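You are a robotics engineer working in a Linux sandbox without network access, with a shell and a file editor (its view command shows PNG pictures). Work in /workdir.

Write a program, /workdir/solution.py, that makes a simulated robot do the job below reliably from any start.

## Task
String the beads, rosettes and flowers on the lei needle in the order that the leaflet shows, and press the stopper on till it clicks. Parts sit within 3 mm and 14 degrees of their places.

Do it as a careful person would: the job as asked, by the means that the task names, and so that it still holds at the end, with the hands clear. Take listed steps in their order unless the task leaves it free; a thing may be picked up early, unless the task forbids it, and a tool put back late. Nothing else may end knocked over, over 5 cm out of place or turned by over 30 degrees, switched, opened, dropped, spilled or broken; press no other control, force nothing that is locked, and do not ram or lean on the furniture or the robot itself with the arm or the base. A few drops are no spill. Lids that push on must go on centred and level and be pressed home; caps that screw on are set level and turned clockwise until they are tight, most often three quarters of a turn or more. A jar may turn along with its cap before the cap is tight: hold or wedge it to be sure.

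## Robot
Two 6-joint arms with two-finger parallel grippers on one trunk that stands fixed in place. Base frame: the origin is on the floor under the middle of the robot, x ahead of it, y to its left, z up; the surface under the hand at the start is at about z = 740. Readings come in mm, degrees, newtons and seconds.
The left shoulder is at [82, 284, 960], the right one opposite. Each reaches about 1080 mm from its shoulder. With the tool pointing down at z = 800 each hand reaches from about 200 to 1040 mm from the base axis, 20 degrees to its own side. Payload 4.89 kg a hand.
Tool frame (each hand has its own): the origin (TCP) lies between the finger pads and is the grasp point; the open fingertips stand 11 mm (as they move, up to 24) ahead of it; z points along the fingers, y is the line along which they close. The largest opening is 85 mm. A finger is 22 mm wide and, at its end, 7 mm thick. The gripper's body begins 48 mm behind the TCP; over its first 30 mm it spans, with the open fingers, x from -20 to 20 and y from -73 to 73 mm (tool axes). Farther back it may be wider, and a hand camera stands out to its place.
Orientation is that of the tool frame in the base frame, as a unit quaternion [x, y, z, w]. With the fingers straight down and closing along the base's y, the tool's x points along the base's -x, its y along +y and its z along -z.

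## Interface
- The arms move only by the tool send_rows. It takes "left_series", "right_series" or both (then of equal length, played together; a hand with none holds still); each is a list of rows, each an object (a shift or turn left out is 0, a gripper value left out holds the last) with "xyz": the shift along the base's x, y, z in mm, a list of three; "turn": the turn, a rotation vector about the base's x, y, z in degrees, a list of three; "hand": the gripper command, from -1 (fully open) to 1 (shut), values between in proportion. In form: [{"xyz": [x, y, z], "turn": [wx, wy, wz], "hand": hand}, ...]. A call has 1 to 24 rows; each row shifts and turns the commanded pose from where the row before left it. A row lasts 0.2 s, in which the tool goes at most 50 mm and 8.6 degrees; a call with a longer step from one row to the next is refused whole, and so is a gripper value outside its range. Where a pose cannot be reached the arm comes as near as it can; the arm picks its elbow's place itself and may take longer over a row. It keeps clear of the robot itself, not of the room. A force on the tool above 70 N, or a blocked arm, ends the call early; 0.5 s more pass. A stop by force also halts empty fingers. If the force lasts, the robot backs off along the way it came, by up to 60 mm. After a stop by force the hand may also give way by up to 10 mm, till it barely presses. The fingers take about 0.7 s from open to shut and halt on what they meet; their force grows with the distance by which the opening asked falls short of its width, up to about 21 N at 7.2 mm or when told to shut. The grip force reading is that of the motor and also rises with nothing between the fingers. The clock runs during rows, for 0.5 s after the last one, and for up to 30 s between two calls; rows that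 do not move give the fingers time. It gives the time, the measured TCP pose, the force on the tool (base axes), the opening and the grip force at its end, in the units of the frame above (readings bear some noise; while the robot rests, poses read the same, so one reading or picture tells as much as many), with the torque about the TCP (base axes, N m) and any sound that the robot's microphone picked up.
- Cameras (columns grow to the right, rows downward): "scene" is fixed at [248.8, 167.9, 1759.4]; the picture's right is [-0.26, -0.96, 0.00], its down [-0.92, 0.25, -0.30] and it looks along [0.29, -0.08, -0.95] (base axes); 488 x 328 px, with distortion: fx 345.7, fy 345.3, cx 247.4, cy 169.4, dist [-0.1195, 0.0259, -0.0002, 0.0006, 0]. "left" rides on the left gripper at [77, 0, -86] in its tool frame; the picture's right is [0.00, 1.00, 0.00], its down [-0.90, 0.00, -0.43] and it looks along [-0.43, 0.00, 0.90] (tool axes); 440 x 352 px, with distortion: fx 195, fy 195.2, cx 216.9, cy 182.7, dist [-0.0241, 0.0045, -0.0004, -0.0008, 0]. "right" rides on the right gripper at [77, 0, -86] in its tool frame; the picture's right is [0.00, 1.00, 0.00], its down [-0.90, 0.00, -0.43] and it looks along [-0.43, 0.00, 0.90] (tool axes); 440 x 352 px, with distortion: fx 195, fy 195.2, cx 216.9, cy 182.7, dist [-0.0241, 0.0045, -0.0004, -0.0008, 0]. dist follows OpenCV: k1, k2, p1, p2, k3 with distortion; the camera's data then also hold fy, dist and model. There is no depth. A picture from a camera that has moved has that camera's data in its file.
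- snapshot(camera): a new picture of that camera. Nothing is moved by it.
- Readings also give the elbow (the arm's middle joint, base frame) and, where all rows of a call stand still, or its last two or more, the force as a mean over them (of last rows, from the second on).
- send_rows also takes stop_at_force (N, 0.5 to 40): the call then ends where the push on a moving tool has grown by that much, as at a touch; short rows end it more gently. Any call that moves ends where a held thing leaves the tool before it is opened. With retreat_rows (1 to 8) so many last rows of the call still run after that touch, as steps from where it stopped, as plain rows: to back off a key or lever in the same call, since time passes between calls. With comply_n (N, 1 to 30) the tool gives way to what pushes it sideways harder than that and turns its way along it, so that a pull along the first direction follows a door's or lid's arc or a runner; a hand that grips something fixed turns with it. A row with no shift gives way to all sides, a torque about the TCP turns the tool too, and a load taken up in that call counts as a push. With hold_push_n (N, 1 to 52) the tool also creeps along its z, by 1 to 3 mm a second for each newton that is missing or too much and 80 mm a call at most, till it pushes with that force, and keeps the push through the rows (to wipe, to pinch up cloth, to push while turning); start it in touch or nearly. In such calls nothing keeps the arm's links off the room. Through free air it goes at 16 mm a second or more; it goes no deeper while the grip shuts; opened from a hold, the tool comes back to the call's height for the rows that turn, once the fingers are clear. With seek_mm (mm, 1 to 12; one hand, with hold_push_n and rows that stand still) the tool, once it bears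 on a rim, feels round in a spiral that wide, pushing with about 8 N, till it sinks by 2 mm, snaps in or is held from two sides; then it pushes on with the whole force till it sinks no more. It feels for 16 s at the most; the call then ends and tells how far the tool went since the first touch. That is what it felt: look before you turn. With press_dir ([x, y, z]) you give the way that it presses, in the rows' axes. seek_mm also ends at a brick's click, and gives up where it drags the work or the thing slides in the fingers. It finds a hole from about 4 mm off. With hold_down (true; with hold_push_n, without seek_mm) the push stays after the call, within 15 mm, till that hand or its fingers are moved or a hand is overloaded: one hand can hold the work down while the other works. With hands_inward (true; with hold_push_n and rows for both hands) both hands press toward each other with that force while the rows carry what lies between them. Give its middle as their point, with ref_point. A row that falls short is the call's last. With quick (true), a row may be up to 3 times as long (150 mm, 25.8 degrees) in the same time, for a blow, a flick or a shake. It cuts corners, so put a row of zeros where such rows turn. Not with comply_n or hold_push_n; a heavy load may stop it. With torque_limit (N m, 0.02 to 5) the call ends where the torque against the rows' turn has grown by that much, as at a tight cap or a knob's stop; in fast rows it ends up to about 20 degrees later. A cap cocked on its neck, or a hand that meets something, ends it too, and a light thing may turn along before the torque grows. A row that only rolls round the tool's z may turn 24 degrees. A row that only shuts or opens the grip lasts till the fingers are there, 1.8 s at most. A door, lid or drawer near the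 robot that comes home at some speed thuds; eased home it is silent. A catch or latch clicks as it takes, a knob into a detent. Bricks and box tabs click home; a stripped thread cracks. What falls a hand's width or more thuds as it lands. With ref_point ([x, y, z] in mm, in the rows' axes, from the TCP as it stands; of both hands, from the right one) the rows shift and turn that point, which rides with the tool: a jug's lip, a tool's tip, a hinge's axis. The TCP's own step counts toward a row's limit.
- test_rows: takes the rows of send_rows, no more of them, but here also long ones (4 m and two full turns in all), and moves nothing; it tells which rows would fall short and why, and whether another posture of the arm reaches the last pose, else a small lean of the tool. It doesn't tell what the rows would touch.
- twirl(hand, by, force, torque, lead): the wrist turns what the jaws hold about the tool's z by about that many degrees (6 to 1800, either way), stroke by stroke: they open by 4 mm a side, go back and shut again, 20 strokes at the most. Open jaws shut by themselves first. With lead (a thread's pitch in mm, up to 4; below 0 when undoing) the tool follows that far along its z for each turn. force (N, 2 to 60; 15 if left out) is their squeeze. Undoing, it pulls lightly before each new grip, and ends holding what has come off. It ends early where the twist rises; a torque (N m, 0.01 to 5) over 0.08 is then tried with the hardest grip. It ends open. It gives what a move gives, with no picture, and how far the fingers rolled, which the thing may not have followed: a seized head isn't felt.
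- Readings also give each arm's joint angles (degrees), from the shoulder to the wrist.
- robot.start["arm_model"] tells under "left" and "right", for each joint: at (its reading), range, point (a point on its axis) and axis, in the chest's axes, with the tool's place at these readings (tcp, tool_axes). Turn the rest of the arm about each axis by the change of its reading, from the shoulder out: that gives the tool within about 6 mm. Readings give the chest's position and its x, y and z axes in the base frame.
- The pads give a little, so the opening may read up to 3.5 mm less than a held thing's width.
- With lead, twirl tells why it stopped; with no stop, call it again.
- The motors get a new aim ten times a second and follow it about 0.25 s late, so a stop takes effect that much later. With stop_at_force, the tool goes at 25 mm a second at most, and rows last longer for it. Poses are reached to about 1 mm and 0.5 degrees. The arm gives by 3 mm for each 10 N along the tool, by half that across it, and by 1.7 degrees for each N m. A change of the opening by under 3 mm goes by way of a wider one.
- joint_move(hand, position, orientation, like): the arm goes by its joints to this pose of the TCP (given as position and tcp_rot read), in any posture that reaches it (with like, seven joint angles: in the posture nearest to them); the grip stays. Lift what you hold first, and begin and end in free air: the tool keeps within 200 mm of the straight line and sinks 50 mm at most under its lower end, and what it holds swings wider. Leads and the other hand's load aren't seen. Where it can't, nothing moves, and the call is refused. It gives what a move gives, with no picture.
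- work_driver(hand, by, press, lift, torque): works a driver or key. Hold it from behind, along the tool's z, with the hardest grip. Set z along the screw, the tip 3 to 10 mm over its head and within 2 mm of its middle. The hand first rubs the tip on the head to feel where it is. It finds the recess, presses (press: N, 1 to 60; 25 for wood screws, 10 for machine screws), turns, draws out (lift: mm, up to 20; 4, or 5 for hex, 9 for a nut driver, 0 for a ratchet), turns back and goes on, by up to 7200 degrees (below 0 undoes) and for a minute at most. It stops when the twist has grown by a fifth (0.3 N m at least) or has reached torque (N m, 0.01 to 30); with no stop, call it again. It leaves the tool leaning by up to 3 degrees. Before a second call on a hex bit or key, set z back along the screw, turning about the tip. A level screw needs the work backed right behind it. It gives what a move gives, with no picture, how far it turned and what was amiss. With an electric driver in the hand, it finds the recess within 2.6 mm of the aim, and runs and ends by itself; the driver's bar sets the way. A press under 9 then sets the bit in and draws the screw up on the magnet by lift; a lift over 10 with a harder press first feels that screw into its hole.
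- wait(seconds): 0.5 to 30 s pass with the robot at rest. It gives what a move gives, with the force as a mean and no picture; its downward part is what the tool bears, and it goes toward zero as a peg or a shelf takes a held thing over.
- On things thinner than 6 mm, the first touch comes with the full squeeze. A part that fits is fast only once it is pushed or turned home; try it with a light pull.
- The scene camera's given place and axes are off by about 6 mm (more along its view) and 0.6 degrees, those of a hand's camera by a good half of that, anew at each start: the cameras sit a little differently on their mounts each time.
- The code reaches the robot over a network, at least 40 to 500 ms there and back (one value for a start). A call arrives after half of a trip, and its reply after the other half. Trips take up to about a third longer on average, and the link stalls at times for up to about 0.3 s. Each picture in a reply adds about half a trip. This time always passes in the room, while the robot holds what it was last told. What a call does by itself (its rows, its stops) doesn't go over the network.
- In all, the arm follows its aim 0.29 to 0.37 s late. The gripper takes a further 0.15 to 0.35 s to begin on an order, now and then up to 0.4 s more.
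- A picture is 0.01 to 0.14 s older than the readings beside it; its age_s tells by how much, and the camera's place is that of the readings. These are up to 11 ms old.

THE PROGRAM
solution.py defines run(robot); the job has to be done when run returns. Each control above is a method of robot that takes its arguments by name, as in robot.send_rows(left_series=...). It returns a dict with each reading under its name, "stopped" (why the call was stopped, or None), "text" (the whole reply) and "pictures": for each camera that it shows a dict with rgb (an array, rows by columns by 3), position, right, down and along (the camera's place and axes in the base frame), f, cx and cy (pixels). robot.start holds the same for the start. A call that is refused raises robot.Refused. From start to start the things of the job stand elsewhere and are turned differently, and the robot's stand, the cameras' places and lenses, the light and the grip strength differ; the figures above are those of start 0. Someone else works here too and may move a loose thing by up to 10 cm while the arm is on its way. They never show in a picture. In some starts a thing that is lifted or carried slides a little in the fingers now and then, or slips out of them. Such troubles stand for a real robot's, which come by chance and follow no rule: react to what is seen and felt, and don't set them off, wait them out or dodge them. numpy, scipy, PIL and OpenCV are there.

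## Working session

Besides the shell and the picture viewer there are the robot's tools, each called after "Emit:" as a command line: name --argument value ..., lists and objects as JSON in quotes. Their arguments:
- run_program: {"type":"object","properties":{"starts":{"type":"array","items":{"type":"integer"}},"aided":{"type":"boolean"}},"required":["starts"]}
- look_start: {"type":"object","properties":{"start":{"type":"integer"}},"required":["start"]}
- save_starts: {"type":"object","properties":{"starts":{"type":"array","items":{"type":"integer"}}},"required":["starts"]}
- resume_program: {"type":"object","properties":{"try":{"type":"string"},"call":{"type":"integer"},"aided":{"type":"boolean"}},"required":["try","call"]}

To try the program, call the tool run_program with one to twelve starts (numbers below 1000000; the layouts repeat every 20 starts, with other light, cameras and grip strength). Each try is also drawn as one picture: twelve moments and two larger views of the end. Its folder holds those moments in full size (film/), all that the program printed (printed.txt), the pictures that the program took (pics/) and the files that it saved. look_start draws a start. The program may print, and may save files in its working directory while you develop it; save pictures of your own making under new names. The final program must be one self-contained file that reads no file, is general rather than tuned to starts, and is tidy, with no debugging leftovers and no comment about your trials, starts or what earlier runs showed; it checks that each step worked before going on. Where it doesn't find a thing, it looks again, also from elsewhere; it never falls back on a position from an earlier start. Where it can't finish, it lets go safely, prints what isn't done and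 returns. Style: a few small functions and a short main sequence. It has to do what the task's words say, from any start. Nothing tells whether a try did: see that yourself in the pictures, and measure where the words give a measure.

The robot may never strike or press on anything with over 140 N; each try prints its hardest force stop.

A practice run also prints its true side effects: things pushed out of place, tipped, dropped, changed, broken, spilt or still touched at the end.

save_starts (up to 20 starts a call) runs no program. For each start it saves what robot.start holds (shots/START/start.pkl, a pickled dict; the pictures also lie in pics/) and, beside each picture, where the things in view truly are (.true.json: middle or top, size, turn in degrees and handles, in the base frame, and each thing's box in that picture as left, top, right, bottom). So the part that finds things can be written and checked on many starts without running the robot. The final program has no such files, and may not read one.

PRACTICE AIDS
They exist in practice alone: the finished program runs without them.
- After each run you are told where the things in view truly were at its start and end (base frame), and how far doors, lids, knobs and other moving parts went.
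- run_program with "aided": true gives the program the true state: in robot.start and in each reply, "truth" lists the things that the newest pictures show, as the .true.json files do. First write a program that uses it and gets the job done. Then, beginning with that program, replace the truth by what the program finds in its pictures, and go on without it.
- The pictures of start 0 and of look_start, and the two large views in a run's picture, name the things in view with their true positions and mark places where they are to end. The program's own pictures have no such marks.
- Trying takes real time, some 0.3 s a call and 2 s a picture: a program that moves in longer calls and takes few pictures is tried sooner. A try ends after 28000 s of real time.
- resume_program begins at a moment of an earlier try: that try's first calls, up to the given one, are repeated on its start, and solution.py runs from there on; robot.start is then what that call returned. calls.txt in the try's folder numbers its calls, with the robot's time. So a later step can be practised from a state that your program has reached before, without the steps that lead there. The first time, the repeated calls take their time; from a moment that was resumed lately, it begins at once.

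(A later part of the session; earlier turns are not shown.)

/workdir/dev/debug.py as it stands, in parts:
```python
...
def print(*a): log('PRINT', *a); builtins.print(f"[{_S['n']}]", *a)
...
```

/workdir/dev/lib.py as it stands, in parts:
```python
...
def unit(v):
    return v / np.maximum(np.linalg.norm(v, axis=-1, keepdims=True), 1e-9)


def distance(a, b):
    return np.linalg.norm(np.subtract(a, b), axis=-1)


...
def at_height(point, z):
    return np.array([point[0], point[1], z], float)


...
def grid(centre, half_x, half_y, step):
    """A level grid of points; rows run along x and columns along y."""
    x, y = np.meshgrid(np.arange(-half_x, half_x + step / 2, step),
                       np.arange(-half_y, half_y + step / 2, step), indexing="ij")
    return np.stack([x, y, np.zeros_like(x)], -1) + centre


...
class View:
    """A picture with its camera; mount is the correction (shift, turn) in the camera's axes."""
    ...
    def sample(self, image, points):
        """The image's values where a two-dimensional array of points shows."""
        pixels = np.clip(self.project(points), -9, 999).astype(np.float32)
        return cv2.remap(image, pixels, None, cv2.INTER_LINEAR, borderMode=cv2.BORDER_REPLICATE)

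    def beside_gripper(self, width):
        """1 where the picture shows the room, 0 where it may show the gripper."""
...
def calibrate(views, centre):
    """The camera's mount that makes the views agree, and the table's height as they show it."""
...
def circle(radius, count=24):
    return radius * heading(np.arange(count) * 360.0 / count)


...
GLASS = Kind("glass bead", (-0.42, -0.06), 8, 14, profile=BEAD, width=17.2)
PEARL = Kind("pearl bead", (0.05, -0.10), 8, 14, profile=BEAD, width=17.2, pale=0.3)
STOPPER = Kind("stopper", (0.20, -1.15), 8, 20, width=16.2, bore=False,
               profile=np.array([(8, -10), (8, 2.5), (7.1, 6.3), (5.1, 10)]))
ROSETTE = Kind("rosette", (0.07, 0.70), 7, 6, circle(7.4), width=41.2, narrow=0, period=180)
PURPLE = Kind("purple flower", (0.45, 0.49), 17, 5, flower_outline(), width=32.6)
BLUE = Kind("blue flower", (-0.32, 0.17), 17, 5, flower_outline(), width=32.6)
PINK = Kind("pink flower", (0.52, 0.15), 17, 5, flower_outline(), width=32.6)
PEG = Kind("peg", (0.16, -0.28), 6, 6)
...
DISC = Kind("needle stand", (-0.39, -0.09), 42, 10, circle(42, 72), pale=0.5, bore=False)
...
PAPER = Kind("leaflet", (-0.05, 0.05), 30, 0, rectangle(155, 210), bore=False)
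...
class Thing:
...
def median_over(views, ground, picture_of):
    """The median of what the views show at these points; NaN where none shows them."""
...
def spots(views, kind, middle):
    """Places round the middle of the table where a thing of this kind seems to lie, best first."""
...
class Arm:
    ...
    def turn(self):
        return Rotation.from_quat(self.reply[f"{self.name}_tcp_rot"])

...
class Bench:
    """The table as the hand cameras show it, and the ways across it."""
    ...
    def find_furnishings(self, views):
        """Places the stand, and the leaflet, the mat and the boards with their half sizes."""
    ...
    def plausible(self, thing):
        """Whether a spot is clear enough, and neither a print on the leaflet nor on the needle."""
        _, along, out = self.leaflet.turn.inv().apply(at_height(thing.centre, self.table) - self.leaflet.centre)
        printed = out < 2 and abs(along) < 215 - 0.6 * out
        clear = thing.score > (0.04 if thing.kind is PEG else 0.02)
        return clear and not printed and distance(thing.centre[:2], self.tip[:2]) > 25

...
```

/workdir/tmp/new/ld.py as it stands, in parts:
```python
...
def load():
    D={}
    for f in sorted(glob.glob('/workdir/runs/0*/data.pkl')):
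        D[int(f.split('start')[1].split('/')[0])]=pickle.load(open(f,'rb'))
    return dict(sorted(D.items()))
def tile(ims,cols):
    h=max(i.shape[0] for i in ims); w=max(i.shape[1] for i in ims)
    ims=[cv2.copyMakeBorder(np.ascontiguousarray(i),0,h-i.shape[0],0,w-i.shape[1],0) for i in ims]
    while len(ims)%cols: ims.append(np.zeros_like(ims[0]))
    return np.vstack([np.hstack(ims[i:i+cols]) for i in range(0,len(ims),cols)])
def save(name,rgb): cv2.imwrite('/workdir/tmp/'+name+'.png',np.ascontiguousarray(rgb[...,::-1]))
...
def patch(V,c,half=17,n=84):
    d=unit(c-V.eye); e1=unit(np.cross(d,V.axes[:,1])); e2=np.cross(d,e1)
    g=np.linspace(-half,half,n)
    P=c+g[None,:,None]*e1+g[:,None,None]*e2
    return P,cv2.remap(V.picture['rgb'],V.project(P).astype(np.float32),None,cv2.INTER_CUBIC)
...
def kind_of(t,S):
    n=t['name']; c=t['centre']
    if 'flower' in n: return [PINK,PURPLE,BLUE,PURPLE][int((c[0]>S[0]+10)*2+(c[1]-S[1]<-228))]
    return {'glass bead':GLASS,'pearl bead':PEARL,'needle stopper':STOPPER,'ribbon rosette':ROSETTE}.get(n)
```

View /workdir/tmp/o.png

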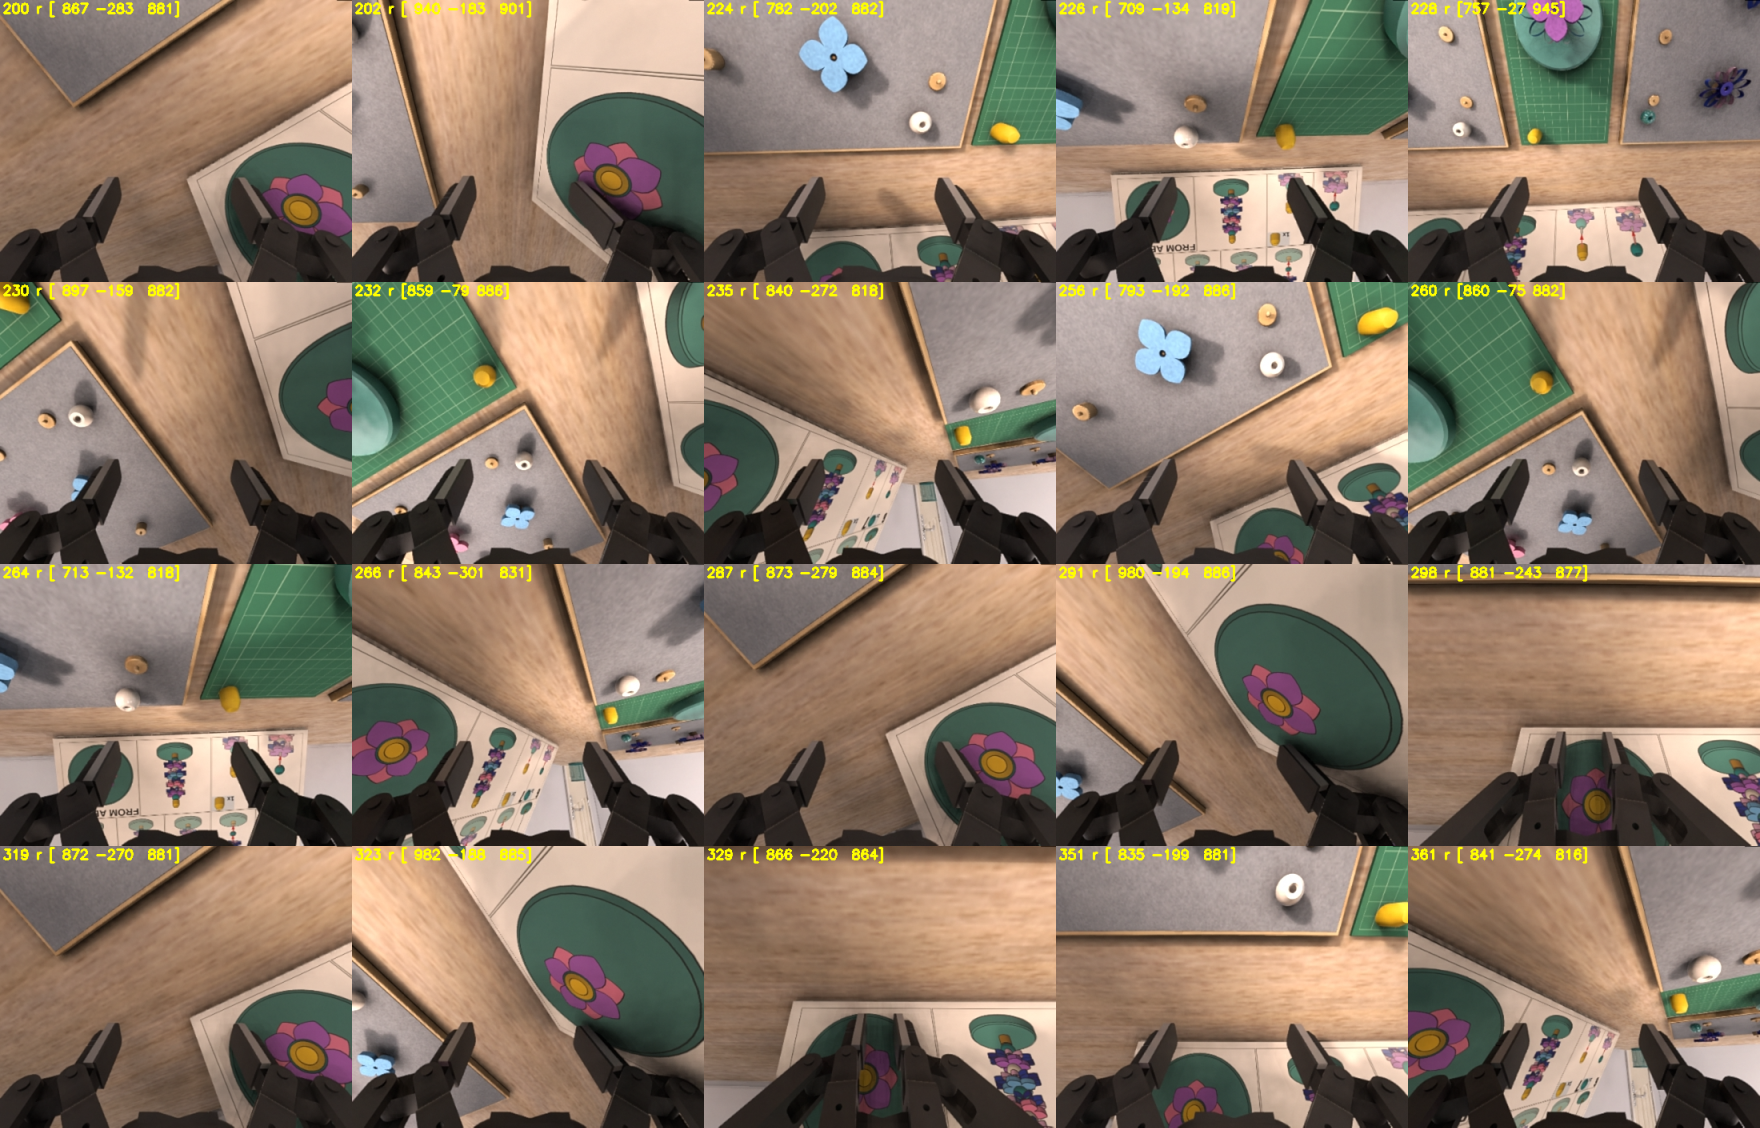

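```bash
cd /workdir/tmp; cat ld.py; nproc; free -g | head -2; ls -d ../runs/*/ | sed 's/.*runs\///' | cut -c1-3 | uniq -c | tr '\n' ' '; python -c "
import json
T=json.load(open('../shots/6/pics/000_scene.true.json'))
print([ (t['name'],t['centre']) for t in T['things']]); print(T['things'][3])"
```

```text
import pickle,glob,sys
sys.path.insert(0,'/workdir/dev')
from lib import *
def load():
    D={}
    for f in sorted(glob.glob('/workdir/runs/0*/data.pkl')):
        D[int(f.split('start')[1].split('/')[0])]=pickle.load(open(f,'rb'))
    return dict(sorted(D.items()))
def tile(ims,cols):
    h=max(i.shape[0] for i in ims); w=max(i.shape[1] for i in ims)
    ims=[cv2.copyMakeBorder(np.ascontiguousarray(i),0,h-i.shape[0],0,w-i.shape[1],0) for i in ims]
    while len(ims)%cols: ims.append(np.zeros_like(ims[0]))
    return np.vstack([np.hstack(ims[i:i+cols]) for i in range(0,len(ims),cols)])
def save(name,rgb): cv2.imwrite('/workdir/tmp/'+name+'.png',np.ascontiguousarray(rgb[...,::-1]))
M=pickle.load(open('/workdir/tmp/mounts.pkl','rb'))
def views(D,s,a): return [View(p,M[s,a][0],85) for p in D[s][a]]
np.set_printoptions(precision=2,suppress=True,linewidth=170)
def current(t,now):
    c=np.array(t['centre'])
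    near=[u for u in now if np.linalg.norm(np.array(u['centre'])-c)<12]
    return min(near,key=lambda u:np.linalg.norm(np.array(u['centre'])-c)) if near else t
def patch(V,c,half=17,n=84):
    d=unit(c-V.eye); e1=unit(np.cross(d,V.axes[:,1])); e2=np.cross(d,e1)
    g=np.linspace(-half,half,n)
    P=c+g[None,:,None]*e1+g[:,None,None]*e2
    return P,cv2.remap(V.picture['rgb'],V.project(P).astype(np.float32),None,cv2.INTER_CUBIC)
import time,warnings; warnings.simplefilter('ignore')
def cast_of(VV,c):
    g=grid(c,100,100,5)
    return np.array([np.nanmedian(median_over(VV,g,lambda v:v.sample(v.hue,g)[...,k])) for k in (0,1)])
def survey(D,s):
    out={}
    for a,side in (('left',1),('right',-1)):
        VV=views(D,s,a); c=cast_of(VV,D[s]['S']+[10,side*203,10])
        for v in VV: v.cast=c
        out[a]=VV
    return out
def kind_of(t,S):
    n=t['name']; c=t['centre']
    if 'flower' in n: return [PINK,PURPLE,BLUE,PURPLE][int((c[0]>S[0]+10)*2+(c[1]-S[1]<-228))]
    return {'glass bead':GLASS,'pearl bead':PEARL,'needle stopper':STOPPER,'ribbon rosette':ROSETTE}.get(n)
2
               total        used        free      shared  buff/cache   available
Mem:               3           0           3           0           0           3
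      1 002       1 003       1 004       1 005       1 006       4 007       1 009      12 010       1 011       1 012       3 013       8 014       3 015       1 016       8 017       6 018       4 019       1 020      10 021       1 022       1 023       6 024      10 025      10 026       4 027      10 028      10 029       1 030       1 031      10 032 [('glass bead', [562.0, 47.0, 747.0]), ('ribbon rosette', [770.0, 149.0, 762.0]), ('lei flower', [670.0, -310.0, 761.0]), ('pearl bead', [816.0, -162.0, 757.0]), ('ribbon rosette', [770.0, 241.0, 762.0]), ('lei flower', [770.0, -225.0, 761.0]), ('glass bead', [804.0, 64.0, 757.0]), ('ribbon rosette', [670.0, 149.0, 762.0]), ('lei flower', [670.0, -225.0, 761.0]), ('pearl bead', [562.0, -159.0, 747.0]), ('ribbon rosette', [670.0, 241.0, 762.0]), ('lei flower', [770.0, -310.0, 761.0]), ('glass bead', [587.0, -45.0, 747.0]), ('needle stopper', [829.0, -78.0, 753.0]), ('strand petal board', [720.0, -243.0, 751.0]), ('strand rosette board', [720.0, 163.0, 751.0])]
{'name': 'pearl bead', 'centre': [816.0, -162.0, 757.0], 'size': [18.0, 18.0, 14.0], 'yaw': 126.0, 'tilt': 0, 'foot_top_z': [750.0, 764.0], 'box': [283, 104, 289, 110]}
```

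```bash
cd /workdir/tmp && cat > ev.py <<'EOF'
"""evaluation set: the first look of every plain run"""
from ld import *
import json,glob,os
RUNS=[os.path.basename(d) for k in ('021','025','026','028','029','032','033','034','035','036','037') for d in sorted(glob.glob(f'/workdir/runs/{k}_start*'))]
def pics(run,lo=0,hi=10**9):
    snaps=[int(l.split()[0]) for l in open(f'/workdir/runs/{run}/calls.txt') if 'snapshot' in l]
    fs=[f for f in sorted(glob.glob(f'/workdir/runs/{run}/pics/*.png')) if '/000_' not in f]
    P={}
    for f,c in zip(fs,snaps):
        if lo<=c<=hi:
            j={k:np.array(v) if isinstance(v,list) else v for k,v in json.load(open(f[:-3]+'json')).items()}
            j['rgb']=cv2.imread(f)[...,::-1].copy(); j['arm']=f.split('_')[-1][:-4]; P[c]=j
    return P
def truth(run):
    s=int(run.split('start')[1])%20; T={}
    for cam in ('scene','left','right'):
        for t in json.load(open(f'/workdir/shots/{s}/pics/000_{cam}.true.json'))['things']: T[tuple(t['centre'])]=t
    return list(T.values())
def middle(run):
    ro=np.array([t['centre'] for t in truth(run) if t['name']=='ribbon rosette']).mean(0)
    return np.array([round(ro[0]/50+.6)*50-30,round((ro[1]-234)/50-.2)*50+10,740.])
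def setup(run):
    f=f'/workdir/tmp/cal/{run}.pkl'; P=pics(run,4,31); mid=middle(run)
    if not os.path.exists(f):
        out={}
        for a,side in (('left',1),('right',-1)):
            own=[View(p,width=85) for c,p in P.items() if p['arm']==a][:9]
            felt=grid(mid+(0,203*side,10),100,100,5)
            m,l=calibrate(own,at_height(felt.mean((0,1)),740))
            out[a]=m,np.nanmedian(median_over(own,felt,lambda view:view.sample(view.hue,felt)),(0,1)),l
        pickle.dump(out,open(f,'wb'))
    C=pickle.load(open(f,'rb'))
    return C,mid,[View(p,C[a][0],85,C[a][1]) for a in ('left','right') for c,p in P.items() if p['arm']==a]
class FakeRobot: start={'left_position':[550,400,970],'right_position':[550,-400,970],'left_tcp_rot':[0,1,0,0],'right_tcp_rot':[0,1,0,0],'left_grip_width':85,'right_grip_width':85}
if __name__=='__main__':
    cv2.setNumThreads(1)
    for run in RUNS[int(sys.argv[1])::2]:
        C,mid,V=setup(run); print(run,mid,len(V),C['left'][1],C['right'][1],round(C['left'][2],1),flush=True)
EOF
mkdir -p cal; export OMP_NUM_THREADS=1 OPENBLAS_NUM_THREADS=1; (timeout 560 python ev.py 0 > e0.txt 2>&1 & timeout 560 python ev.py 1 > e1.txt 2>&1; wait); sort e0.txt e1.txt | cut -c1-90 | awk 'NR%3==0'; ls cal | wc -l
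```

```text
021_start43 [570. 110. 740.] 18 [0.07 0.01] [ 0.06 -0.01] 739.4
021_start52 [670. -40. 740.] 18 [0.01 0.03] [0.   0.01] 739.6
021_start56 [720.  60. 740.] 18 [-0.01  0.09] [0.01 0.08] 739.5
025_start44 [620.  10. 740.] 18 [0.03 0.04] [ 0.05 -0.01] 739.4
025_start49 [670. -90. 740.] 18 [-0.01  0.09] [0.02 0.04] 739.8
025_start53 [770. -40. 740.] 18 [0.02 0.05] [0.04 0.05] 739.4
026_start60 [620.  10. 740.] 18 [-0.04  0.1 ] [-0.07  0.11] 739.5
026_start63 [570. 110. 740.] 18 [0.06 0.01] [0.05 0.02] 739.6
026_start66 [720. -40. 740.] 18 [ 0.07 -0.  ] [0.01 0.07] 739.7
026_start69 [670. -90. 740.] 18 [-0.05  0.07] [-0.    0.04] 739.5
028_start72 [670. -40. 740.] 18 [0.01 0.05] [0.04 0.02] 739.4
028_start75 [720. -40. 740.] 18 [-0.03  0.04] [0.05 0.01] 739.4
028_start78 [720. -40. 740.] 18 [0.   0.04] [0.04 0.02] 739.6
029_start81 [620.  10. 740.] 18 [0.02 0.04] [0.03 0.02] 739.4
029_start84 [620.  10. 740.] 18 [ 0.03 -0.  ] [0.03 0.  ] 739.8
029_start87 [770.  60. 740.] 18 [-0.05  0.1 ] [0.04 0.07] 739.5
032_start100 [620.  10. 740.] 18 [-0.04  0.08] [0.   0.06] 739.6
032_start103 [570. 110. 740.] 18 [ 0.06 -0.01] [ 0.14 -0.06] 740.2
032_start106 [720. -40. 740.] 18 [0.03 0.02] [ 0.08 -0.01] 739.7
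032_start109 [670. -90. 740.] 18 [-0.05  0.07] [ 0.08 -0.02] 739.5
60
```

```bash
cd /workdir/tmp && cat > ev2.py <<'EOF'
from ev import *
cv2.setNumThreads(1)
out={}
for run in RUNS[int(sys.argv[1])::2]:
    C,mid,V=setup(run); b=Bench(FakeRobot); b.middle=mid; b.table=739.6
    H=V[4:9]+V[13:]; b.find_furnishings(H); T=truth(run); rec={'leaf':(b.leaflet.centre,b.leaflet.yaw,b.leaflet.score),'stand':b.stand.centre,'lt':b.leaflet.turn.as_quat()}
    for kind in (PEARL,GLASS,STOPPER):
        tt=[np.array(t['centre']) for t in T if kind.name in t['name']]
        for nm,vs in (('first',V),('again',H)):
            sp=[t for t in spots(vs,kind,mid) if b.plausible(t)]
            good=[max([t.score for t in sp if distance(t.centre[:2],c[:2])<12],default=0) for c in tt]
            bad=[t for t in sp if min(distance(t.centre[:2],c[:2]) for c in tt)>=12]
            rec[kind.name,nm]=(good,[(t.centre,t.score) for t in bad[:3]])
    out[run]=rec
pickle.dump(out,open(f'ev2_{sys.argv[1]}.pkl','wb'))
EOF
export OMP_NUM_THREADS=1 OPENBLAS_NUM_THREADS=1; (timeout 570 python ev2.py 0 & timeout 570 python ev2.py 1; wait); cat > ev2s.py <<'EOF'
from ld import *
o={**pickle.load(open('ev2_0.pkl','rb')),**pickle.load(open('ev2_1.pkl','rb'))}
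for run in sorted(o,key=lambda r:(int(r.split('start')[1])%20,r)):
    r=o[run]; s=f"{run[9:]:>3} L{r['leaf'][0][0]-r['stand'][0]:4.0f}{r['leaf'][0][1]-r['stand'][1]:5.0f}{r['leaf'][1]:5.1f} s{r['leaf'][2].mean():.2f}"
    for k in ('pearl bead','glass bead','stopper'):
        g,b=r[k,'first']; g2,b2=r[k,'again']
        s+=f" | {min(g)*1000:3.0f}/{max([x[1] for x in b],default=0)*1000:<3.0f} {min(g2)*1000:3.0f}/{max([x[1] for x in b2],default=0)*1000:<3.0f}"
    print(s)
EOF
python ev2s.py
```

```text
 40 L 254  -32 -1.2 s0.12 |  60/24   61/26  | 107/0   107/0   | 116/0   125/0  
 60 L 254  -40 -1.8 s0.10 | 117/33  117/33  | 102/0   103/0   | 118/0   132/0  
 80 L 253  -37 -2.4 s0.10 | 110/28  112/33  |  95/0   107/0   | 115/0   129/0  
100 L 254  -30 -1.0 s0.11 |  98/29  118/29  | 100/0   110/0   | 123/0   137/0  
 41 L 265  -20 -5.0 s0.12 |  42/34   42/53  | 104/0   103/0   | 113/0   113/0  
 61 L 265  -21 -5.2 s0.11 |  85/38   94/45  |  97/0    97/0   | 107/0   107/0  
 81 L 265  -20 -5.1 s0.10 |  74/39   85/40  |  73/0    69/0   |  96/0    96/0  
101 L 265  -22 -5.1 s0.12 | 116/25  120/0   | 114/0   114/0   |  71/0    71/0  
 42 L 255  143 -2.7 s0.10 | 120/41    0/50  | 105/0    91/0   |  80/0    97/0  
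 62 L 256  164 -1.1 s0.10 | 117/49    0/52  | 109/0   109/0   |  92/0    92/0  
 82 L 255   62 -0.4 s0.13 | 114/49    0/28  |  63/0    64/0   |  68/0    63/0  
102 L 254   60 -0.9 s0.14 | 105/29    0/22  |  91/0    90/0   |  69/0    74/0  
 43 L 249  -64 -1.1 s0.15 | 128/40  128/40  |  90/0   101/0   | 121/0   133/0  
 63 L 250  -62 -0.7 s0.14 |  73/23   62/45  | 101/0   119/0   | 116/0   106/0  
 83 L 250  -60 -0.9 s0.13 | 123/29  101/29  |  98/0    97/0   | 132/0   138/0  
103 L 250  -60 -0.7 s0.14 |  36/39    0/50  |  98/0    45/0   | 128/0   138/0  
 44 L 285   -0  2.8 s0.11 |  51/34   74/34  | 129/0   140/0   |  91/0    91/0  
 64 L 285   -0  2.9 s0.11 | 123/29  133/29  | 126/0   130/0   | 111/0   111/0  
 84 L 286   -2  2.3 s0.11 | 120/33  111/33  | 132/0   135/0   | 103/0   103/0  
104 L 285   -2  2.2 s0.10 | 101/38  101/38  | 116/0   124/0   | 104/0   104/0  
 45 L 258   77  0.7 s0.15 |  58/23   75/0   |  91/0   100/0   | 101/0   131/0  
 65 L 257   74  0.1 s0.11 | 124/25  124/26  | 118/0   122/0   | 107/0   130/0  
 85 L 257   77  0.5 s0.12 |  92/26  119/32  |  97/0    96/0   | 101/0   125/0  
105 L 257   79  0.9 s0.14 | 102/27  102/30  |  81/0    69/0   | 100/0   133/0  
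 46 L 269  -72 -1.9 s0.13 |  91/30   91/30  |  56/0    56/0   | 112/0   112/0  
 66 L 270  -67 -0.9 s0.10 |  66/35   63/35  |  48/0    48/0   | 136/0   136/0  
 86 L 269  -66 -1.1 s0.10 | 103/30   82/35  |  78/0    78/0   | 128/0   128/0  
106 L 270  -67 -0.5 s0.11 |   0/33    0/35  |  80/0    80/0   |  71/0    71/0  
 47 L 267  -47 -3.5 s0.12 | 161/23  169/23  |  90/0    96/0   |  89/0    76/0  
 67 L 268  -45 -3.1 s0.14 | 206/40  206/46  |  86/0    86/0   | 104/0     0/40 
 87 L 267  -42 -2.8 s0.12 | 185/20  192/0   |  82/0    82/0   |  94/0     0/0  
107 L 267  -43 -3.0 s0.13 | 193/29  193/25  |  84/0    91/0   | 114/0    91/0  
 48 L 263   46 -0.4 s0.13 |  79/37  100/42  |  83/0    76/0   | 207/0   207/0  
 68 L 262   46 -0.6 s0.14 |  77/40  109/0   | 101/0   103/0   | 222/0   222/0  
 88 L 262   43 -0.7 s0.12 | 114/26  112/0   | 104/0   102/0   | 235/0   252/0  
108 L 262   47 -0.3 s0.12 |  90/32   96/20  | 114/0   114/0   | 225/0   225/0  
 49 L 274  -91  1.0 s0.12 |  94/30   91/24  | 106/0   112/0   | 130/0   130/0  
 69 L 272   -7 -0.6 s0.08 |  99/54   97/72  | 116/0   126/0   | 141/0   144/0  
 89 L 274  -90  0.7 s0.13 | 119/21  111/21  |  90/0   100/0   | 117/0   138/0  
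109 L 275  -88  1.0 s0.14 |  74/28   54/32  |  79/0    94/0   | 135/0   147/0  
 50 L 261   76 -0.8 s0.14 | 131/41  140/50  | 194/0   193/0   | 148/0   152/0  
 70 L 261   66 -1.0 s0.12 | 109/29   80/29  | 184/0   174/0   | 138/0   138/0  
 51 L 273  -59 -5.9 s0.09 | 161/29  158/33  | 124/0   124/0   |  88/0    90/0  
 71 L 275  -60 -5.7 s0.11 | 149/27  150/40  | 131/0   131/0   |  91/0    91/0  
 52 L 265   77  3.0 s0.15 |  66/40   72/40  | 124/0   124/0   |  73/0    76/0  
 72 L 265   78  3.1 s0.12 | 162/41  165/41  | 116/0   116/0   | 121/0   126/0  
 53 L 240  137  0.5 s0.10 | 115/46  116/51  | 101/0    92/0   |  91/0   103/0  
 73 L 243  131  0.6 s0.10 | 150/35  142/43  | 106/0   100/0   | 111/0   114/0  
 54 L 289  -15 -0.8 s0.09 | 119/29  121/29  | 116/0   117/0   | 152/0   142/0  
 74 L 289  -15 -0.5 s0.09 | 101/29  116/43  | 105/0   105/0   | 140/0   131/0  
 55 L 269   51  0.2 s0.11 | 111/30  121/31  |  88/0    84/0   |  94/0   112/0  
 75 L 269   53  0.8 s0.10 | 138/35  149/34  |  90/0    89/0   |  90/0    65/0  
 56 L 261   87  0.1 s0.12 |  71/31   89/31  |  99/0    88/0   | 105/0    99/0  
 76 L 262   89  0.5 s0.13 |  61/28   62/28  | 101/0   101/0   |  90/0    92/0  
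 57 L 278  -31 -3.1 s0.10 |  68/34   81/46  |  82/0    84/0   | 121/0   131/0  
 77 L 274 -101 -3.6 s0.12 | 134/29  149/32  |  87/0    87/0   | 122/0   126/0  
 58 L 263  105 -9.3 s0.10 |  88/47   76/47  |  69/0    80/0   | 134/0   135/0  
 78 L 262  110 -7.9 s0.09 |  74/33   40/33  |  76/0    96/0   | 133/0   133/0  
 59 L 256 -127 -0.1 s0.11 | 121/29  153/27  |  96/0   104/0   |  93/0    76/0  
 79 L 256 -128  0.1 s0.12 | 102/32  136/32  |  93/0   100/0   |  97/0    97/0  
```

```bash
cd /workdir/tmp; cat > ev3.py <<'EOF'
from ev import *
rows=[]; stats=[]
for run in RUNS:
    C,mid,V=setup(run); s=int(run[9:])
    for t in truth(run):
        if t['name']!='pearl bead': continue
        c=np.array(t['centre']); ims=[]; st=[]
        for v in V:
            if v.sample(v.unhidden,c[None,None])[0,0]<.99: continue
            d=unit(c-v.eye); e1=unit(np.cross(d,v.axes[:,1])); e2=np.cross(d,e1)
            ring=lambda r:(c+circle(r,12)[:,:2]@np.array([e1,e2]))[None]
            hue=v.sample(v.hue,ring(5.0))[0]; L=v.sample(v.light,ring(5.0))[0]; rgb=v.sample(v.picture['rgb'],ring(5.0))[0]
            st.append([*np.median(hue,0),*v.cast,np.median(L),np.median(v.sample(v.light,ring(14))[0]),*np.median(v.sample(v.hue,ring(14))[0],0),np.median(rgb[:,0])])
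            ims.append(patch(v,c,20,60)[1])
        st=np.array(st); stats.append((s,c,st))
        if s in (106,103,41,44,78,109,66,60,67):
            im=tile(ims[:14]+[np.zeros((60,60,3),np.uint8)]*(14-len(ims[:14])),14); cv2.putText(im,str(s),(2,12),0,.45,(255,0,0),1); rows.append(im)
            m=np.median(st,0); print(s,c,len(st),'hue',m[:2],'rel',np.median(st[:,:2]-st[:,2:4],0),'L',m[4:6],'ground hue rel',np.median(st[:,6:8]-st[:,2:4],0),'R',m[8])
pickle.dump(stats,open('pearlstats.pkl','wb'))
save('o',tile(rows,2))
A=np.array([np.r_[np.median(st[:,:2],0),np.median(st[:,:2]-st[:,2:4],0),np.median(st[:,4]-st[:,5])] for s,c,st in stats])
print(np.percentile(A,[0,5,50,95,100],axis=0))
EOF
python ev3.py
```

```text
41 [467. -59. 747.] 4 hue [ 0.08 -0.09] rel [ 0.06 -0.11] L [5.34 5.29] ground hue rel [ 0.14 -0.2 ] R 218.25
41 [ 599. -354.  747.] 8 hue [ 0.08 -0.07] rel [ 0.06 -0.1 ] L [5.26 4.93] ground hue rel [ 0.16 -0.22] R 198.25
44 [ 485. -303.  747.] 7 hue [ 0.06 -0.07] rel [ 0.   -0.06] L [5.39 5.2 ] ground hue rel [ 0.14 -0.19] R 220.5
44 [711. -57. 749.] 6 hue [ 0.04 -0.07] rel [ 0.   -0.07] L [5.51 4.7 ] ground hue rel [ 0.02 -0.24] R 253.0
60 [ 513. -122.  757.] 8 hue [-0.01  0.02] rel [ 0.06 -0.09] L [5.18 4.82] ground hue rel [ 0.   -0.01] R 163.25
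60 [470. 118. 747.] 6 hue [ 0.03 -0.  ] rel [ 0.07 -0.11] L [5.35 5.09] ground hue rel [ 0.16 -0.22] R 203.5
66 [ 816. -162.  757.] 8 hue [ 0.06 -0.01] rel [ 0.04 -0.08] L [5.03 4.66] ground hue rel [-0.   -0.01] R 149.0
66 [ 562. -159.  747.] 7 hue [ 0.13 -0.09] rel [ 0.12 -0.16] L [5.   4.86] ground hue rel [ 0.2  -0.26] R 152.5
67 [ 903. -101.  749.] 8 hue [ 0.08 -0.08] rel [ 0.07 -0.1 ] L [4.64 4.13] ground hue rel [ 0.16 -0.21] R 100.75
67 [853.   5. 750.] 6 hue [ 0.08 -0.08] rel [ 0.06 -0.1 ] L [4.55 3.69] ground hue rel [-0.46 -0.27] R 90.75
78 [ 839. -328.  757.] 5 hue [ 0.08 -0.05] rel [ 0.04 -0.07] L [4.87 4.64] ground hue rel [ 0.1  -0.12] R 129.0
78 [ 567. -226.  747.] 7 hue [ 0.06 -0.07] rel [ 0.02 -0.09] L [5.41 5.08] ground hue rel [ 0.15 -0.2 ] R 230.0
103 [ 610. -246.  747.] 8 hue [ 0.12 -0.14] rel [-0.02 -0.08] L [5.39 5.21] ground hue rel [ 0.15 -0.19] R 240.25
103 [ 417. -151.  748.] 5 hue [ 0.18 -0.13] rel [ 0.04 -0.07] L [5.33 5.15] ground hue rel [ 0.14 -0.19] R 231.5
106 [ 816. -162.  757.] 7 hue [ 0.04 -0.04] rel [-0.   -0.07] L [5.49 5.08] ground hue rel [ 0.01 -0.01] R 248.5
106 [ 562. -159.  747.] 7 hue [ 0.05 -0.08] rel [-0.03 -0.06] L [5.48 5.3 ] ground hue rel [ 0.14 -0.2 ] R 248.5
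109 [ 676. -448.  747.] 8 hue [ 0.13 -0.11] rel [ 0.06 -0.09] L [5.22 4.95] ground hue rel [ 0.16 -0.23] R 199.25
109 [ 533. -267.  747.] 5 hue [ 0.14 -0.11] rel [ 0.07 -0.1 ] L [5.1  4.97] ground hue rel [ 0.14 -0.2 ] R 178.5
[[-0.01 -0.14 -0.03 -0.16 -0.05]
 [ 0.02 -0.12  0.   -0.11  0.13]
 [ 0.07 -0.06  0.05 -0.09  0.36]
 [ 0.13 -0.01  0.07 -0.07  0.82]
 [ 0.18  0.02  0.12 -0.04  0.89]]
```

View /workdir/tmp/o.png

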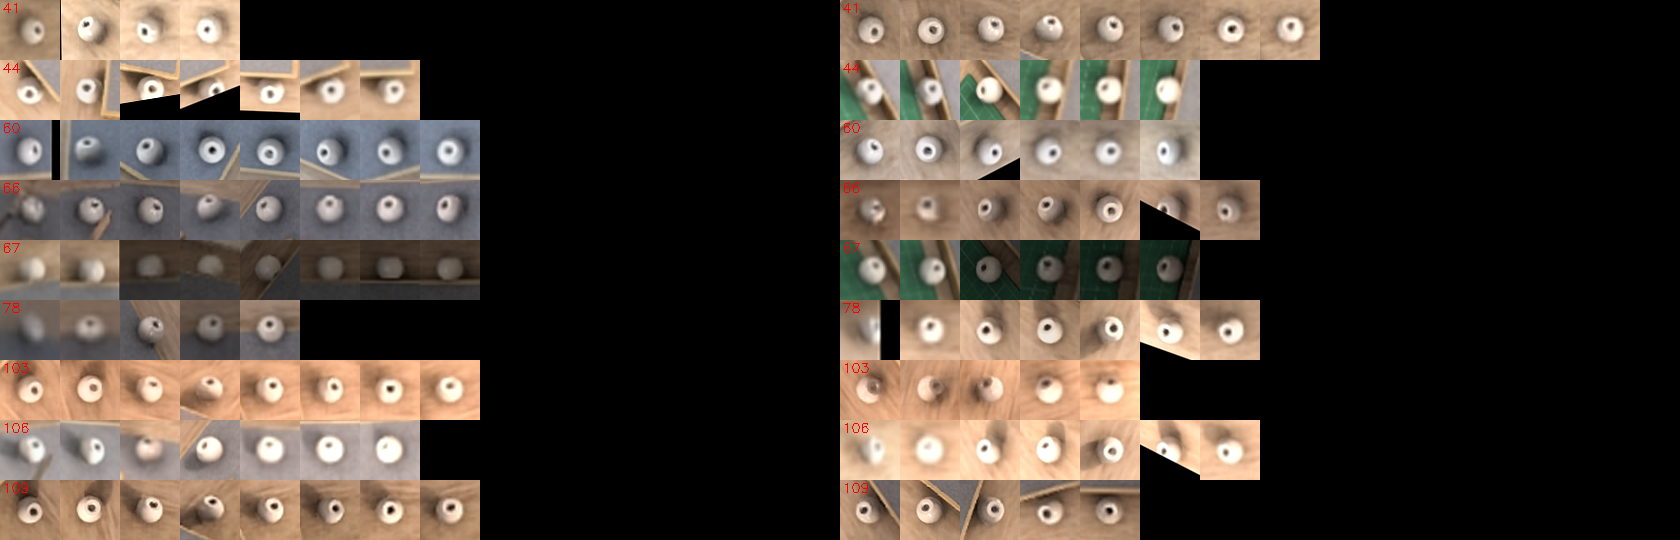

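```bash
cd /workdir/tmp
python - <<'EOF'
import glob,re,numpy as np,collections
S=collections.defaultdict(list)
for f in sorted(glob.glob('/workdir/runs/0[12]*/log.txt')):
    if int(f.split('/')[3][:3])<22: continue
    for l in open(f):
        m=re.search(r'=inspect .*?<([a-z ]+) \[.*? s\[([^\]]*)\]',l)
        if m: S[m[1]].append(np.array(m[2].split(),float))
for k,v in S.items(): print(k,len(v),np.percentile([np.median(x) for x in v],[0,5,25,50,100]).round(2))
EOF
cat > ev4.py <<'EOF'
"""close looks at round parts in all plain runs: finds triples of views that aim at a true part"""
from ev import *
cv2.setNumThreads(1)
def triples(run):
    snaps=[int(l.split()[0]) for l in open(f'/workdir/runs/{run}/calls.txt') if 'snapshot' in l]
    fs=[f for f in sorted(glob.glob(f'/workdir/runs/{run}/pics/*.png')) if '/000_' not in f]
    J={c:json.load(open(f[:-3]+'json')) for f,c in zip(fs,snaps) if c>31}
    out=[]
    for t in truth(run):
        if t['name'] not in ('pearl bead','glass bead','needle stopper'): continue
        c=np.array(t['centre']); hit=[]
        for n,j in J.items():
            d=c-j['position']; z=d@j['along']; x=d@j['right']/z; y=d@j['down']/z
            if 90<z<260 and min(abs(x),abs(abs(x)-.51),abs(abs(x)-.62))<.09 and min(abs(y+.43),abs(y+.08))<.09: hit.append(n)
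        for n in hit:
            tr=[m for m in hit if n<=m<=n+6][:3]
            if len(tr)==3: out.append((t['name'],c,tr)); break
    return out
if __name__=='__main__':
    A={r:triples(r) for r in RUNS}; pickle.dump(A,open('triples.pkl','wb'))
    import collections; print(collections.Counter(n for v in A.values() for n,_,_ in v))
EOF
python ev4.py
```

```text
glass bead 40 [0.52 0.56 0.64 0.77 0.89]
rosette 57 [1.64 1.68 1.73 1.82 2.  ]
purple flower 25 [0.7  0.72 0.74 0.77 0.96]
pearl bead 24 [1.01 1.02 1.05 1.08 1.28]
blue flower 12 [0.73 0.73 0.74 0.74 0.9 ]
pink flower 14 [0.62 0.64 0.7  0.72 0.9 ]
stopper 18 [0.47 0.5  0.53 0.55 0.77]
Counter({'glass bead': 176, 'pearl bead': 117, 'needle stopper': 57})
```

```bash
cd /workdir/tmp && python - <<'EOF'
from ld import *
S=np.vstack([st for s,c,st in pickle.load(open('pearlstats.pkl','rb'))])
rel=S[:,:2]-S[:,2:4]
for lo,hi in ((0,120),(120,160),(160,190),(190,210),(210,225),(225,238),(238,248),(248,256)):
    m=(S[:,8]>=lo)&(S[:,8]<hi); exp=S[m,2:4]+(0.05,-0.10)
    print(lo,hi,m.sum(),'rel',np.median(rel[m],0),'sd',np.subtract(*np.percentile(rel[m],[84,16],axis=0))/2,'abs',np.median(S[m,:2],0),'ratio',np.median(np.sum(S[m,:2]*exp,1)/np.sum(exp*exp,1)).round(2))
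EOF
cat > ev5.py <<'EOF'
from ev import *
import lib
cv2.setNumThreads(1)
WHITE=np.log(267)
def off_hue(view,kind,mode):
    want=np.float32(view.cast+kind.hue)
    if mode==0: return view.hue-want
    top=view.picture['rgb'].max(2).astype(np.float32)
    return view.hue-want*(1-0.75*np.clip((top-215)/40,0,1))[...,None]
def make(mode,pale,gate,rank):
    def so(view,kind,ground):
        step = ground[1, 0, 0] - ground[0, 0, 0]
        size, margin = kind.radius / step, 0.8 * min(kind.radius, 11) / step
        def on_ring(picture, radius):
            smooth = cv2.GaussianBlur(picture, (0, 0), 0.4 * margin)
            return np.array([np.roll(smooth, shift, (0, 1)) for shift in np.int32(np.round(circle(radius, 8)[:, :2]))])
        hue=np.array(kind.hue); eased = np.eye(2) - np.outer(unit(hue), hue) / (0.25 + np.linalg.norm(hue))
        d=off_hue(view,kind,mode); L=np.float32(pale*view.light-np.linalg.norm(d@eased,axis=2))
        like,d=view.sample(L,ground),view.sample(d,ground)
        lead = on_ring(like, size - margin).mean(0) - np.sort(on_ring(like, size + margin), 0)[-rank:].mean(0)
        off = np.linalg.norm(on_ring(d, size - margin).mean(0), axis=2)
        return lead * np.exp(-(off / gate) ** 2)
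    return so
VAR=eval(sys.argv[2]); o={**pickle.load(open('ev2_0.pkl','rb')),**pickle.load(open('ev2_1.pkl','rb'))}
for run in [r for r in RUNS if int(r[9:]) in (106,103,41,44,78,109,66,69,42,58,57,52,40,63,53,76)][int(sys.argv[1])::2]:
    C,mid,V=setup(run); b=Bench(FakeRobot); b.middle=mid; b.table=739.6; r=o[run]
    b.stand=Thing(DISC,r['stand']); b.leaflet=Thing(PAPER,r['leaf'][0],Rotation.from_quat(r['lt']))
    tt=[np.array(t['centre']) for t in truth(run) if 'pearl' in t['name']]; s=f'{run[9:]:>3}'
    for var in VAR:
        lib.standing_out=make(*var)
        sp=[t for t in lib.spots(V,PEARL,mid) if b.plausible(t)]
        good=[max([t.score for t in sp if distance(t.centre[:2],c[:2])<12],default=0) for c in tt]
        bad=[t for t in sp if min(distance(t.centre[:2],c[:2]) for c in tt)>=12]
        s+=f" | {min(good)*1000:3.0f}/{bad[0].score*1000 if bad else 0:<3.0f}"
    print(s,bad[0].centre-mid if bad else '',flush=True)
EOF
export OMP_NUM_THREADS=1 OPENBLAS_NUM_THREADS=1; V='[(0,.3,.133,3),(1,.3,.133,3),(1,.3,.2,3),(1,.15,.133,3),(1,.3,.133,1),(1,.15,.133,1),(1,.3,.2,1)]'; (python ev5.py 0 $V & python ev5.py 1 $V; wait)
```

```text
0 120 19 rel [ 0.06 -0.1 ] sd [0.01 0.01] abs [ 0.08 -0.08] ratio 1.01
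120 160 215 rel [ 0.06 -0.1 ] sd [0.01 0.01] abs [ 0.08 -0.07] ratio 1.01
160 190 262 rel [ 0.05 -0.09] sd [0.01 0.01] abs [ 0.06 -0.06] ratio 0.97
190 210 147 rel [ 0.05 -0.09] sd [0.01 0.01] abs [ 0.07 -0.06] ratio 0.98
210 225 65 rel [ 0.05 -0.09] sd [0.02 0.01] abs [ 0.07 -0.05] ratio 0.96
225 238 45 rel [ 0.04 -0.08] sd [0.02 0.01] abs [ 0.06 -0.06] ratio 0.85
238 248 26 rel [ 0.02 -0.08] sd [0.02 0.01] abs [ 0.06 -0.06] ratio 0.77
248 256 43 rel [-0.02 -0.06] sd [0.04 0.02] abs [ 0.02 -0.05] ratio 0.46
 41 |  42/34  | 102/32  | 104/33  |  83/22  |  97/0   |  79/0   | 100/0   
 42 | 120/41  | 118/41  | 121/41  |  89/30  | 107/0   |  86/0   | 109/0   
 52 |  65/40  | 118/37  | 125/38  |  73/30  | 103/0   |  69/0   | 105/0   
 40 |  60/24  | 107/24  | 109/25  |  71/0   |  92/0   |  65/0   |  92/0   
 53 | 115/46  | 115/47  | 116/48  |  93/44  | 109/35  |  89/36  | 109/39  [118.  84.  12.]
 44 |  51/34  | 103/34  | 107/35  |  86/27  | 102/0   |  76/0   | 103/0   
 58 |  88/47  |  81/47  |  85/49  |  64/31  |  71/0   |  60/0   |  75/0   
 57 |  68/33  |  68/33  |  74/38  |  37/28  |  45/0   |  27/0   |  48/0   
 66 |  66/35  |  65/35  |  87/35  |  57/28  |  54/0   |  49/0   |  68/0   
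 63 |  73/23  | 127/29  | 129/29  |  97/24  | 126/0   |  93/0   | 128/0   
 76 |  61/28  |  58/31  |  66/34  |  43/26  |  49/0   |  39/0   |  55/0   
 69 |  99/54  |  99/54  | 101/70  |  86/46  |  93/0   |  82/24  |  95/32  [ 264. -270.   12.]
103 |  36/39  |  96/34  | 110/35  |  73/27  |  91/0   |  67/0   | 108/0   
 78 |  74/33  |  72/33  |  75/33  |  46/22  |  58/0   |  38/0   |  60/0   
109 |  74/28  |  63/28  |  66/29  |  55/22  |  59/0   |  53/0   |  62/0   
106 |   0/33  | 103/33  | 105/33  |  61/26  |  63/0   |  39/0   |  65/0   
```

```bash
cd /workdir && cp dev/see.py tmp/see_v10.py && cp dev/act.py tmp/act_v10.py && cp dev/base.py tmp/base_v10.py && cat > tmp/edit.py <<'EOF'
def edit(*pairs):
    for a,b in pairs:
        n=0
        for p in ('/workdir/dev/base.py','/workdir/dev/see.py','/workdir/dev/act.py'):
            s=open(p).read()
            if a in s:
                assert s.count(a)==1,a; open(p,'w').write(s.replace(a,b)); n+=1
        assert n==1,(n,a)
EOF
cd tmp && python - <<'EOF'
from edit import edit
edit(
('''        self.unhidden = self.beside_gripper(width)\n''','''        self.glare = np.clip((np.float32(picture["rgb"]).max(2, keepdims=True) - 215) / 40, 0, 1)\n        self.unhidden = self.beside_gripper(width)\n'''),
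('''def likeness(view, kind):''','''def miscolour(view, kind):
    """How far each pixel's hue is from that of this kind, which fades where the light nears white."""
    hue = np.float32(view.cast + kind.hue)
    return view.hue - hue + view.glare * np.clip(hue, -0.1, 0.1)


def likeness(view, kind):'''),
('''np.linalg.norm((view.hue - view.cast - hue) @ eased, axis=2)''','''np.linalg.norm(miscolour(view, kind) @ eased, axis=2)'''),
('''    like, hue = view.sample(likeness(view, kind), ground), view.sample(view.hue, ground)
    lead = on_ring(like, size - margin).mean(0) - np.sort(on_ring(like, size + margin), 0)[-3:].mean(0)
    off = np.linalg.norm(on_ring(hue, size - margin).mean(0) - np.float32(view.cast + kind.hue), axis=2)
    return lead * np.exp(-(off / (0.1 + 0.3 * np.linalg.norm(kind.hue))) ** 2)''',
'''    like = view.sample(likeness(view, kind), ground)
    rivals = np.sort(on_ring(like, size + margin), 0)[-RANK:].mean(0)
    off = np.linalg.norm(on_ring(view.sample(miscolour(view, kind), ground), size - margin).mean(0), axis=2)
    lead = on_ring(like, size - margin).mean(0) - rivals
    return lead * np.exp(-(off / max(0.1 + 0.3 * np.linalg.norm(kind.hue), 0.2)) ** 2)'''),
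)
EOF
cd .. && ./build.sh lib && cd tmp && cat > ev6.py <<'EOF'
from ev import *
import lib
cv2.setNumThreads(1)
o={**pickle.load(open('ev2_0.pkl','rb')),**pickle.load(open('ev2_1.pkl','rb'))}
for run in RUNS[int(sys.argv[1]):60:2]:
    C,mid,V=setup(run); b=Bench(FakeRobot); b.middle=mid; b.table=739.6; r=o[run]
    b.stand=Thing(DISC,r['stand']); b.leaflet=Thing(PAPER,r['leaf'][0],Rotation.from_quat(r['lt']))
    tt=[np.array(t['centre']) for t in truth(run) if 'pearl' in t['name']]; s=f'{run[9:]:>3}'
    for vs in (V,V[4:9]+V[13:]):
      for lib.RANK in (3,2,1):
        sp=[t for t in lib.spots(vs,PEARL,mid) if b.plausible(t)]
        good=[max([t.score for t in sp if distance(t.centre[:2],c[:2])<12],default=0) for c in tt]
        bad=[t for t in sp if min(distance(t.centre[:2],c[:2]) for c in tt)>=12]
        s+=f" {min(good)*1000:3.0f} {bad[0].score*1000 if bad else 0:<3.0f}"
    print(s,flush=True)
EOF
export OMP_NUM_THREADS=1 OPENBLAS_NUM_THREADS=1; (python ev6.py 0 >e0.txt & python ev6.py 1 >e1.txt; wait); python - <<'EOF'
import numpy as np
np.set_printoptions(linewidth=200,suppress=True)
A=np.vstack([np.loadtxt('e0.txt'),np.loadtxt('e1.txt')]).astype(int); A=A[A[:,0]%20!=2] if 0 else A
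print(np.percentile(A[:,1:],[0,10,50,90,100],axis=0).round())
print(A[(A[:,1::2]<1.6*A[:,2::2]).any(1)|(A[:,1::2]<45).any(1)])
EOF
```

```text
[[ 58.   0.  53.   0.  46.   0.   0.   0.   0.   0.   0.   0.]
 [ 74.  25.  66.   0.  61.   0.  69.  24.  61.   0.  57.   0.]
 [113.  32. 108.   0. 100.   0. 114.  35. 108.  10. 106.   0.]
 [152.  41. 148.  22. 142.   0. 152.  52. 151.  27. 146.  22.]
 [206.  70. 195.  47. 186.  39. 206.  75. 195.  47. 186.  42.]]
[[ 62 120  69 114  36 102   0   0  69   0  36   0   0]
 [ 82 119  42 115  31 112   0   0  33   0  24   0   0]
 [102 105  29 101  20  96   0   0  22   0  20   0   0]
 [ 42 120  41 116   0 109   0   0  50   0   0   0   0]
 [ 58  81  49  79   0  72   0  74  49  69  21  67   0]
 [ 69 101  70  98  47  95  32  99  73  98  47  95  32]
 [109  65  29  64   0  61   0  52  35  49   0  43   0]]
```

```bash
cd /workdir/tmp && cat > ev7.py <<'EOF'
from ev import *
import lib
cv2.setNumThreads(1)
o={**pickle.load(open('ev2_0.pkl','rb')),**pickle.load(open('ev2_1.pkl','rb'))}
runs=sorted(RUNS[:60],key=lambda r:(int(r[9:])%20,r))[::2]
for run in runs[int(sys.argv[1])::2]:
    C,mid,V=setup(run); b=Bench(FakeRobot); b.middle=mid; b.table=739.6; r=o[run]
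    b.stand=Thing(DISC,r['stand']); b.leaflet=Thing(PAPER,r['leaf'][0],Rotation.from_quat(r['lt']))
    s=f'{run[9:]:>3}'
    for kind in (GLASS,STOPPER,ROSETTE,PURPLE,BLUE,PINK,PEG):
      tt=[np.array(t['centre']) for t in truth(run) if kind_of(t,mid-(10,0,0)) is kind]
      for lib.RANK in (3,2):
        sp=[t for t in lib.spots(V,kind,mid) if b.plausible(t)]
        if kind is PEG: s+=f" {len(sp)}"; continue
        good=[max([t.score for t in sp if distance(t.centre[:2],c[:2])<12],default=0) for c in tt]
        bad=[t for t in sp if min(distance(t.centre[:2],c[:2]) for c in tt)>=12]
        s+=f" {min(good)*1000:3.0f} {bad[0].score*1000 if bad else 0:<3.0f}"
    print(s,flush=True)
EOF
export OMP_NUM_THREADS=1 OPENBLAS_NUM_THREADS=1; (timeout 570 python ev7.py 0 >e0.txt & timeout 570 python ev7.py 1 >e1.txt; wait); python - <<'EOF'
import numpy as np
np.set_printoptions(linewidth=200,suppress=True)
A=np.vstack([np.loadtxt('e0.txt'),np.loadtxt('e1.txt')]).astype(int)
print(len(A)); print(np.percentile(A[:,1:],[0,10,50,90,100],axis=0).round().astype(int))
print(A[:,[0,-2,-1]].T)
EOF
```

```text
30
[[ 56   0  49   0  68   0  64   0  46   0  40   0 114   0 109   0  64   0  62   0  40   0  38   0   6   5]
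 [ 73   0  65   0  85   0  71   0  51   0  44   0 135   0 131   0  92   0  87   0  57   0  56   0   6   6]
 [ 96   0  92   0 104   0  88   0  56   0  50   0 142   0 139   0 110   0 108   0  99   0  96   0   6   6]
 [125   0 117   0 149   0 144   0  65   0  59   0 145   0 142   0 114   0 112   0 121   0 119   0   6   6]
 [194   0 190   0 235   0 201   0  66  20  62   0 146   0 144   0 116   0 114   0 128   0 124   0   7   7]]
[[40 41 42 43 44 45 46 47 48 49 50 52 54 56 58 80 81 82 83 84 85 86 87 88 89 51 53 55 57 59]
 [ 6  6  6  6  6  6  6  6  6  7  6  6  6  7  6  6  6  6  6  6  6  6  6  6  6  6  6  7  6  6]
 [ 6  6  6  6  6  6  5  6  6  6  6  6  6  7  6  6  6  6  6  6  6  6  6  6  6  6  6  6  6  6]]
```

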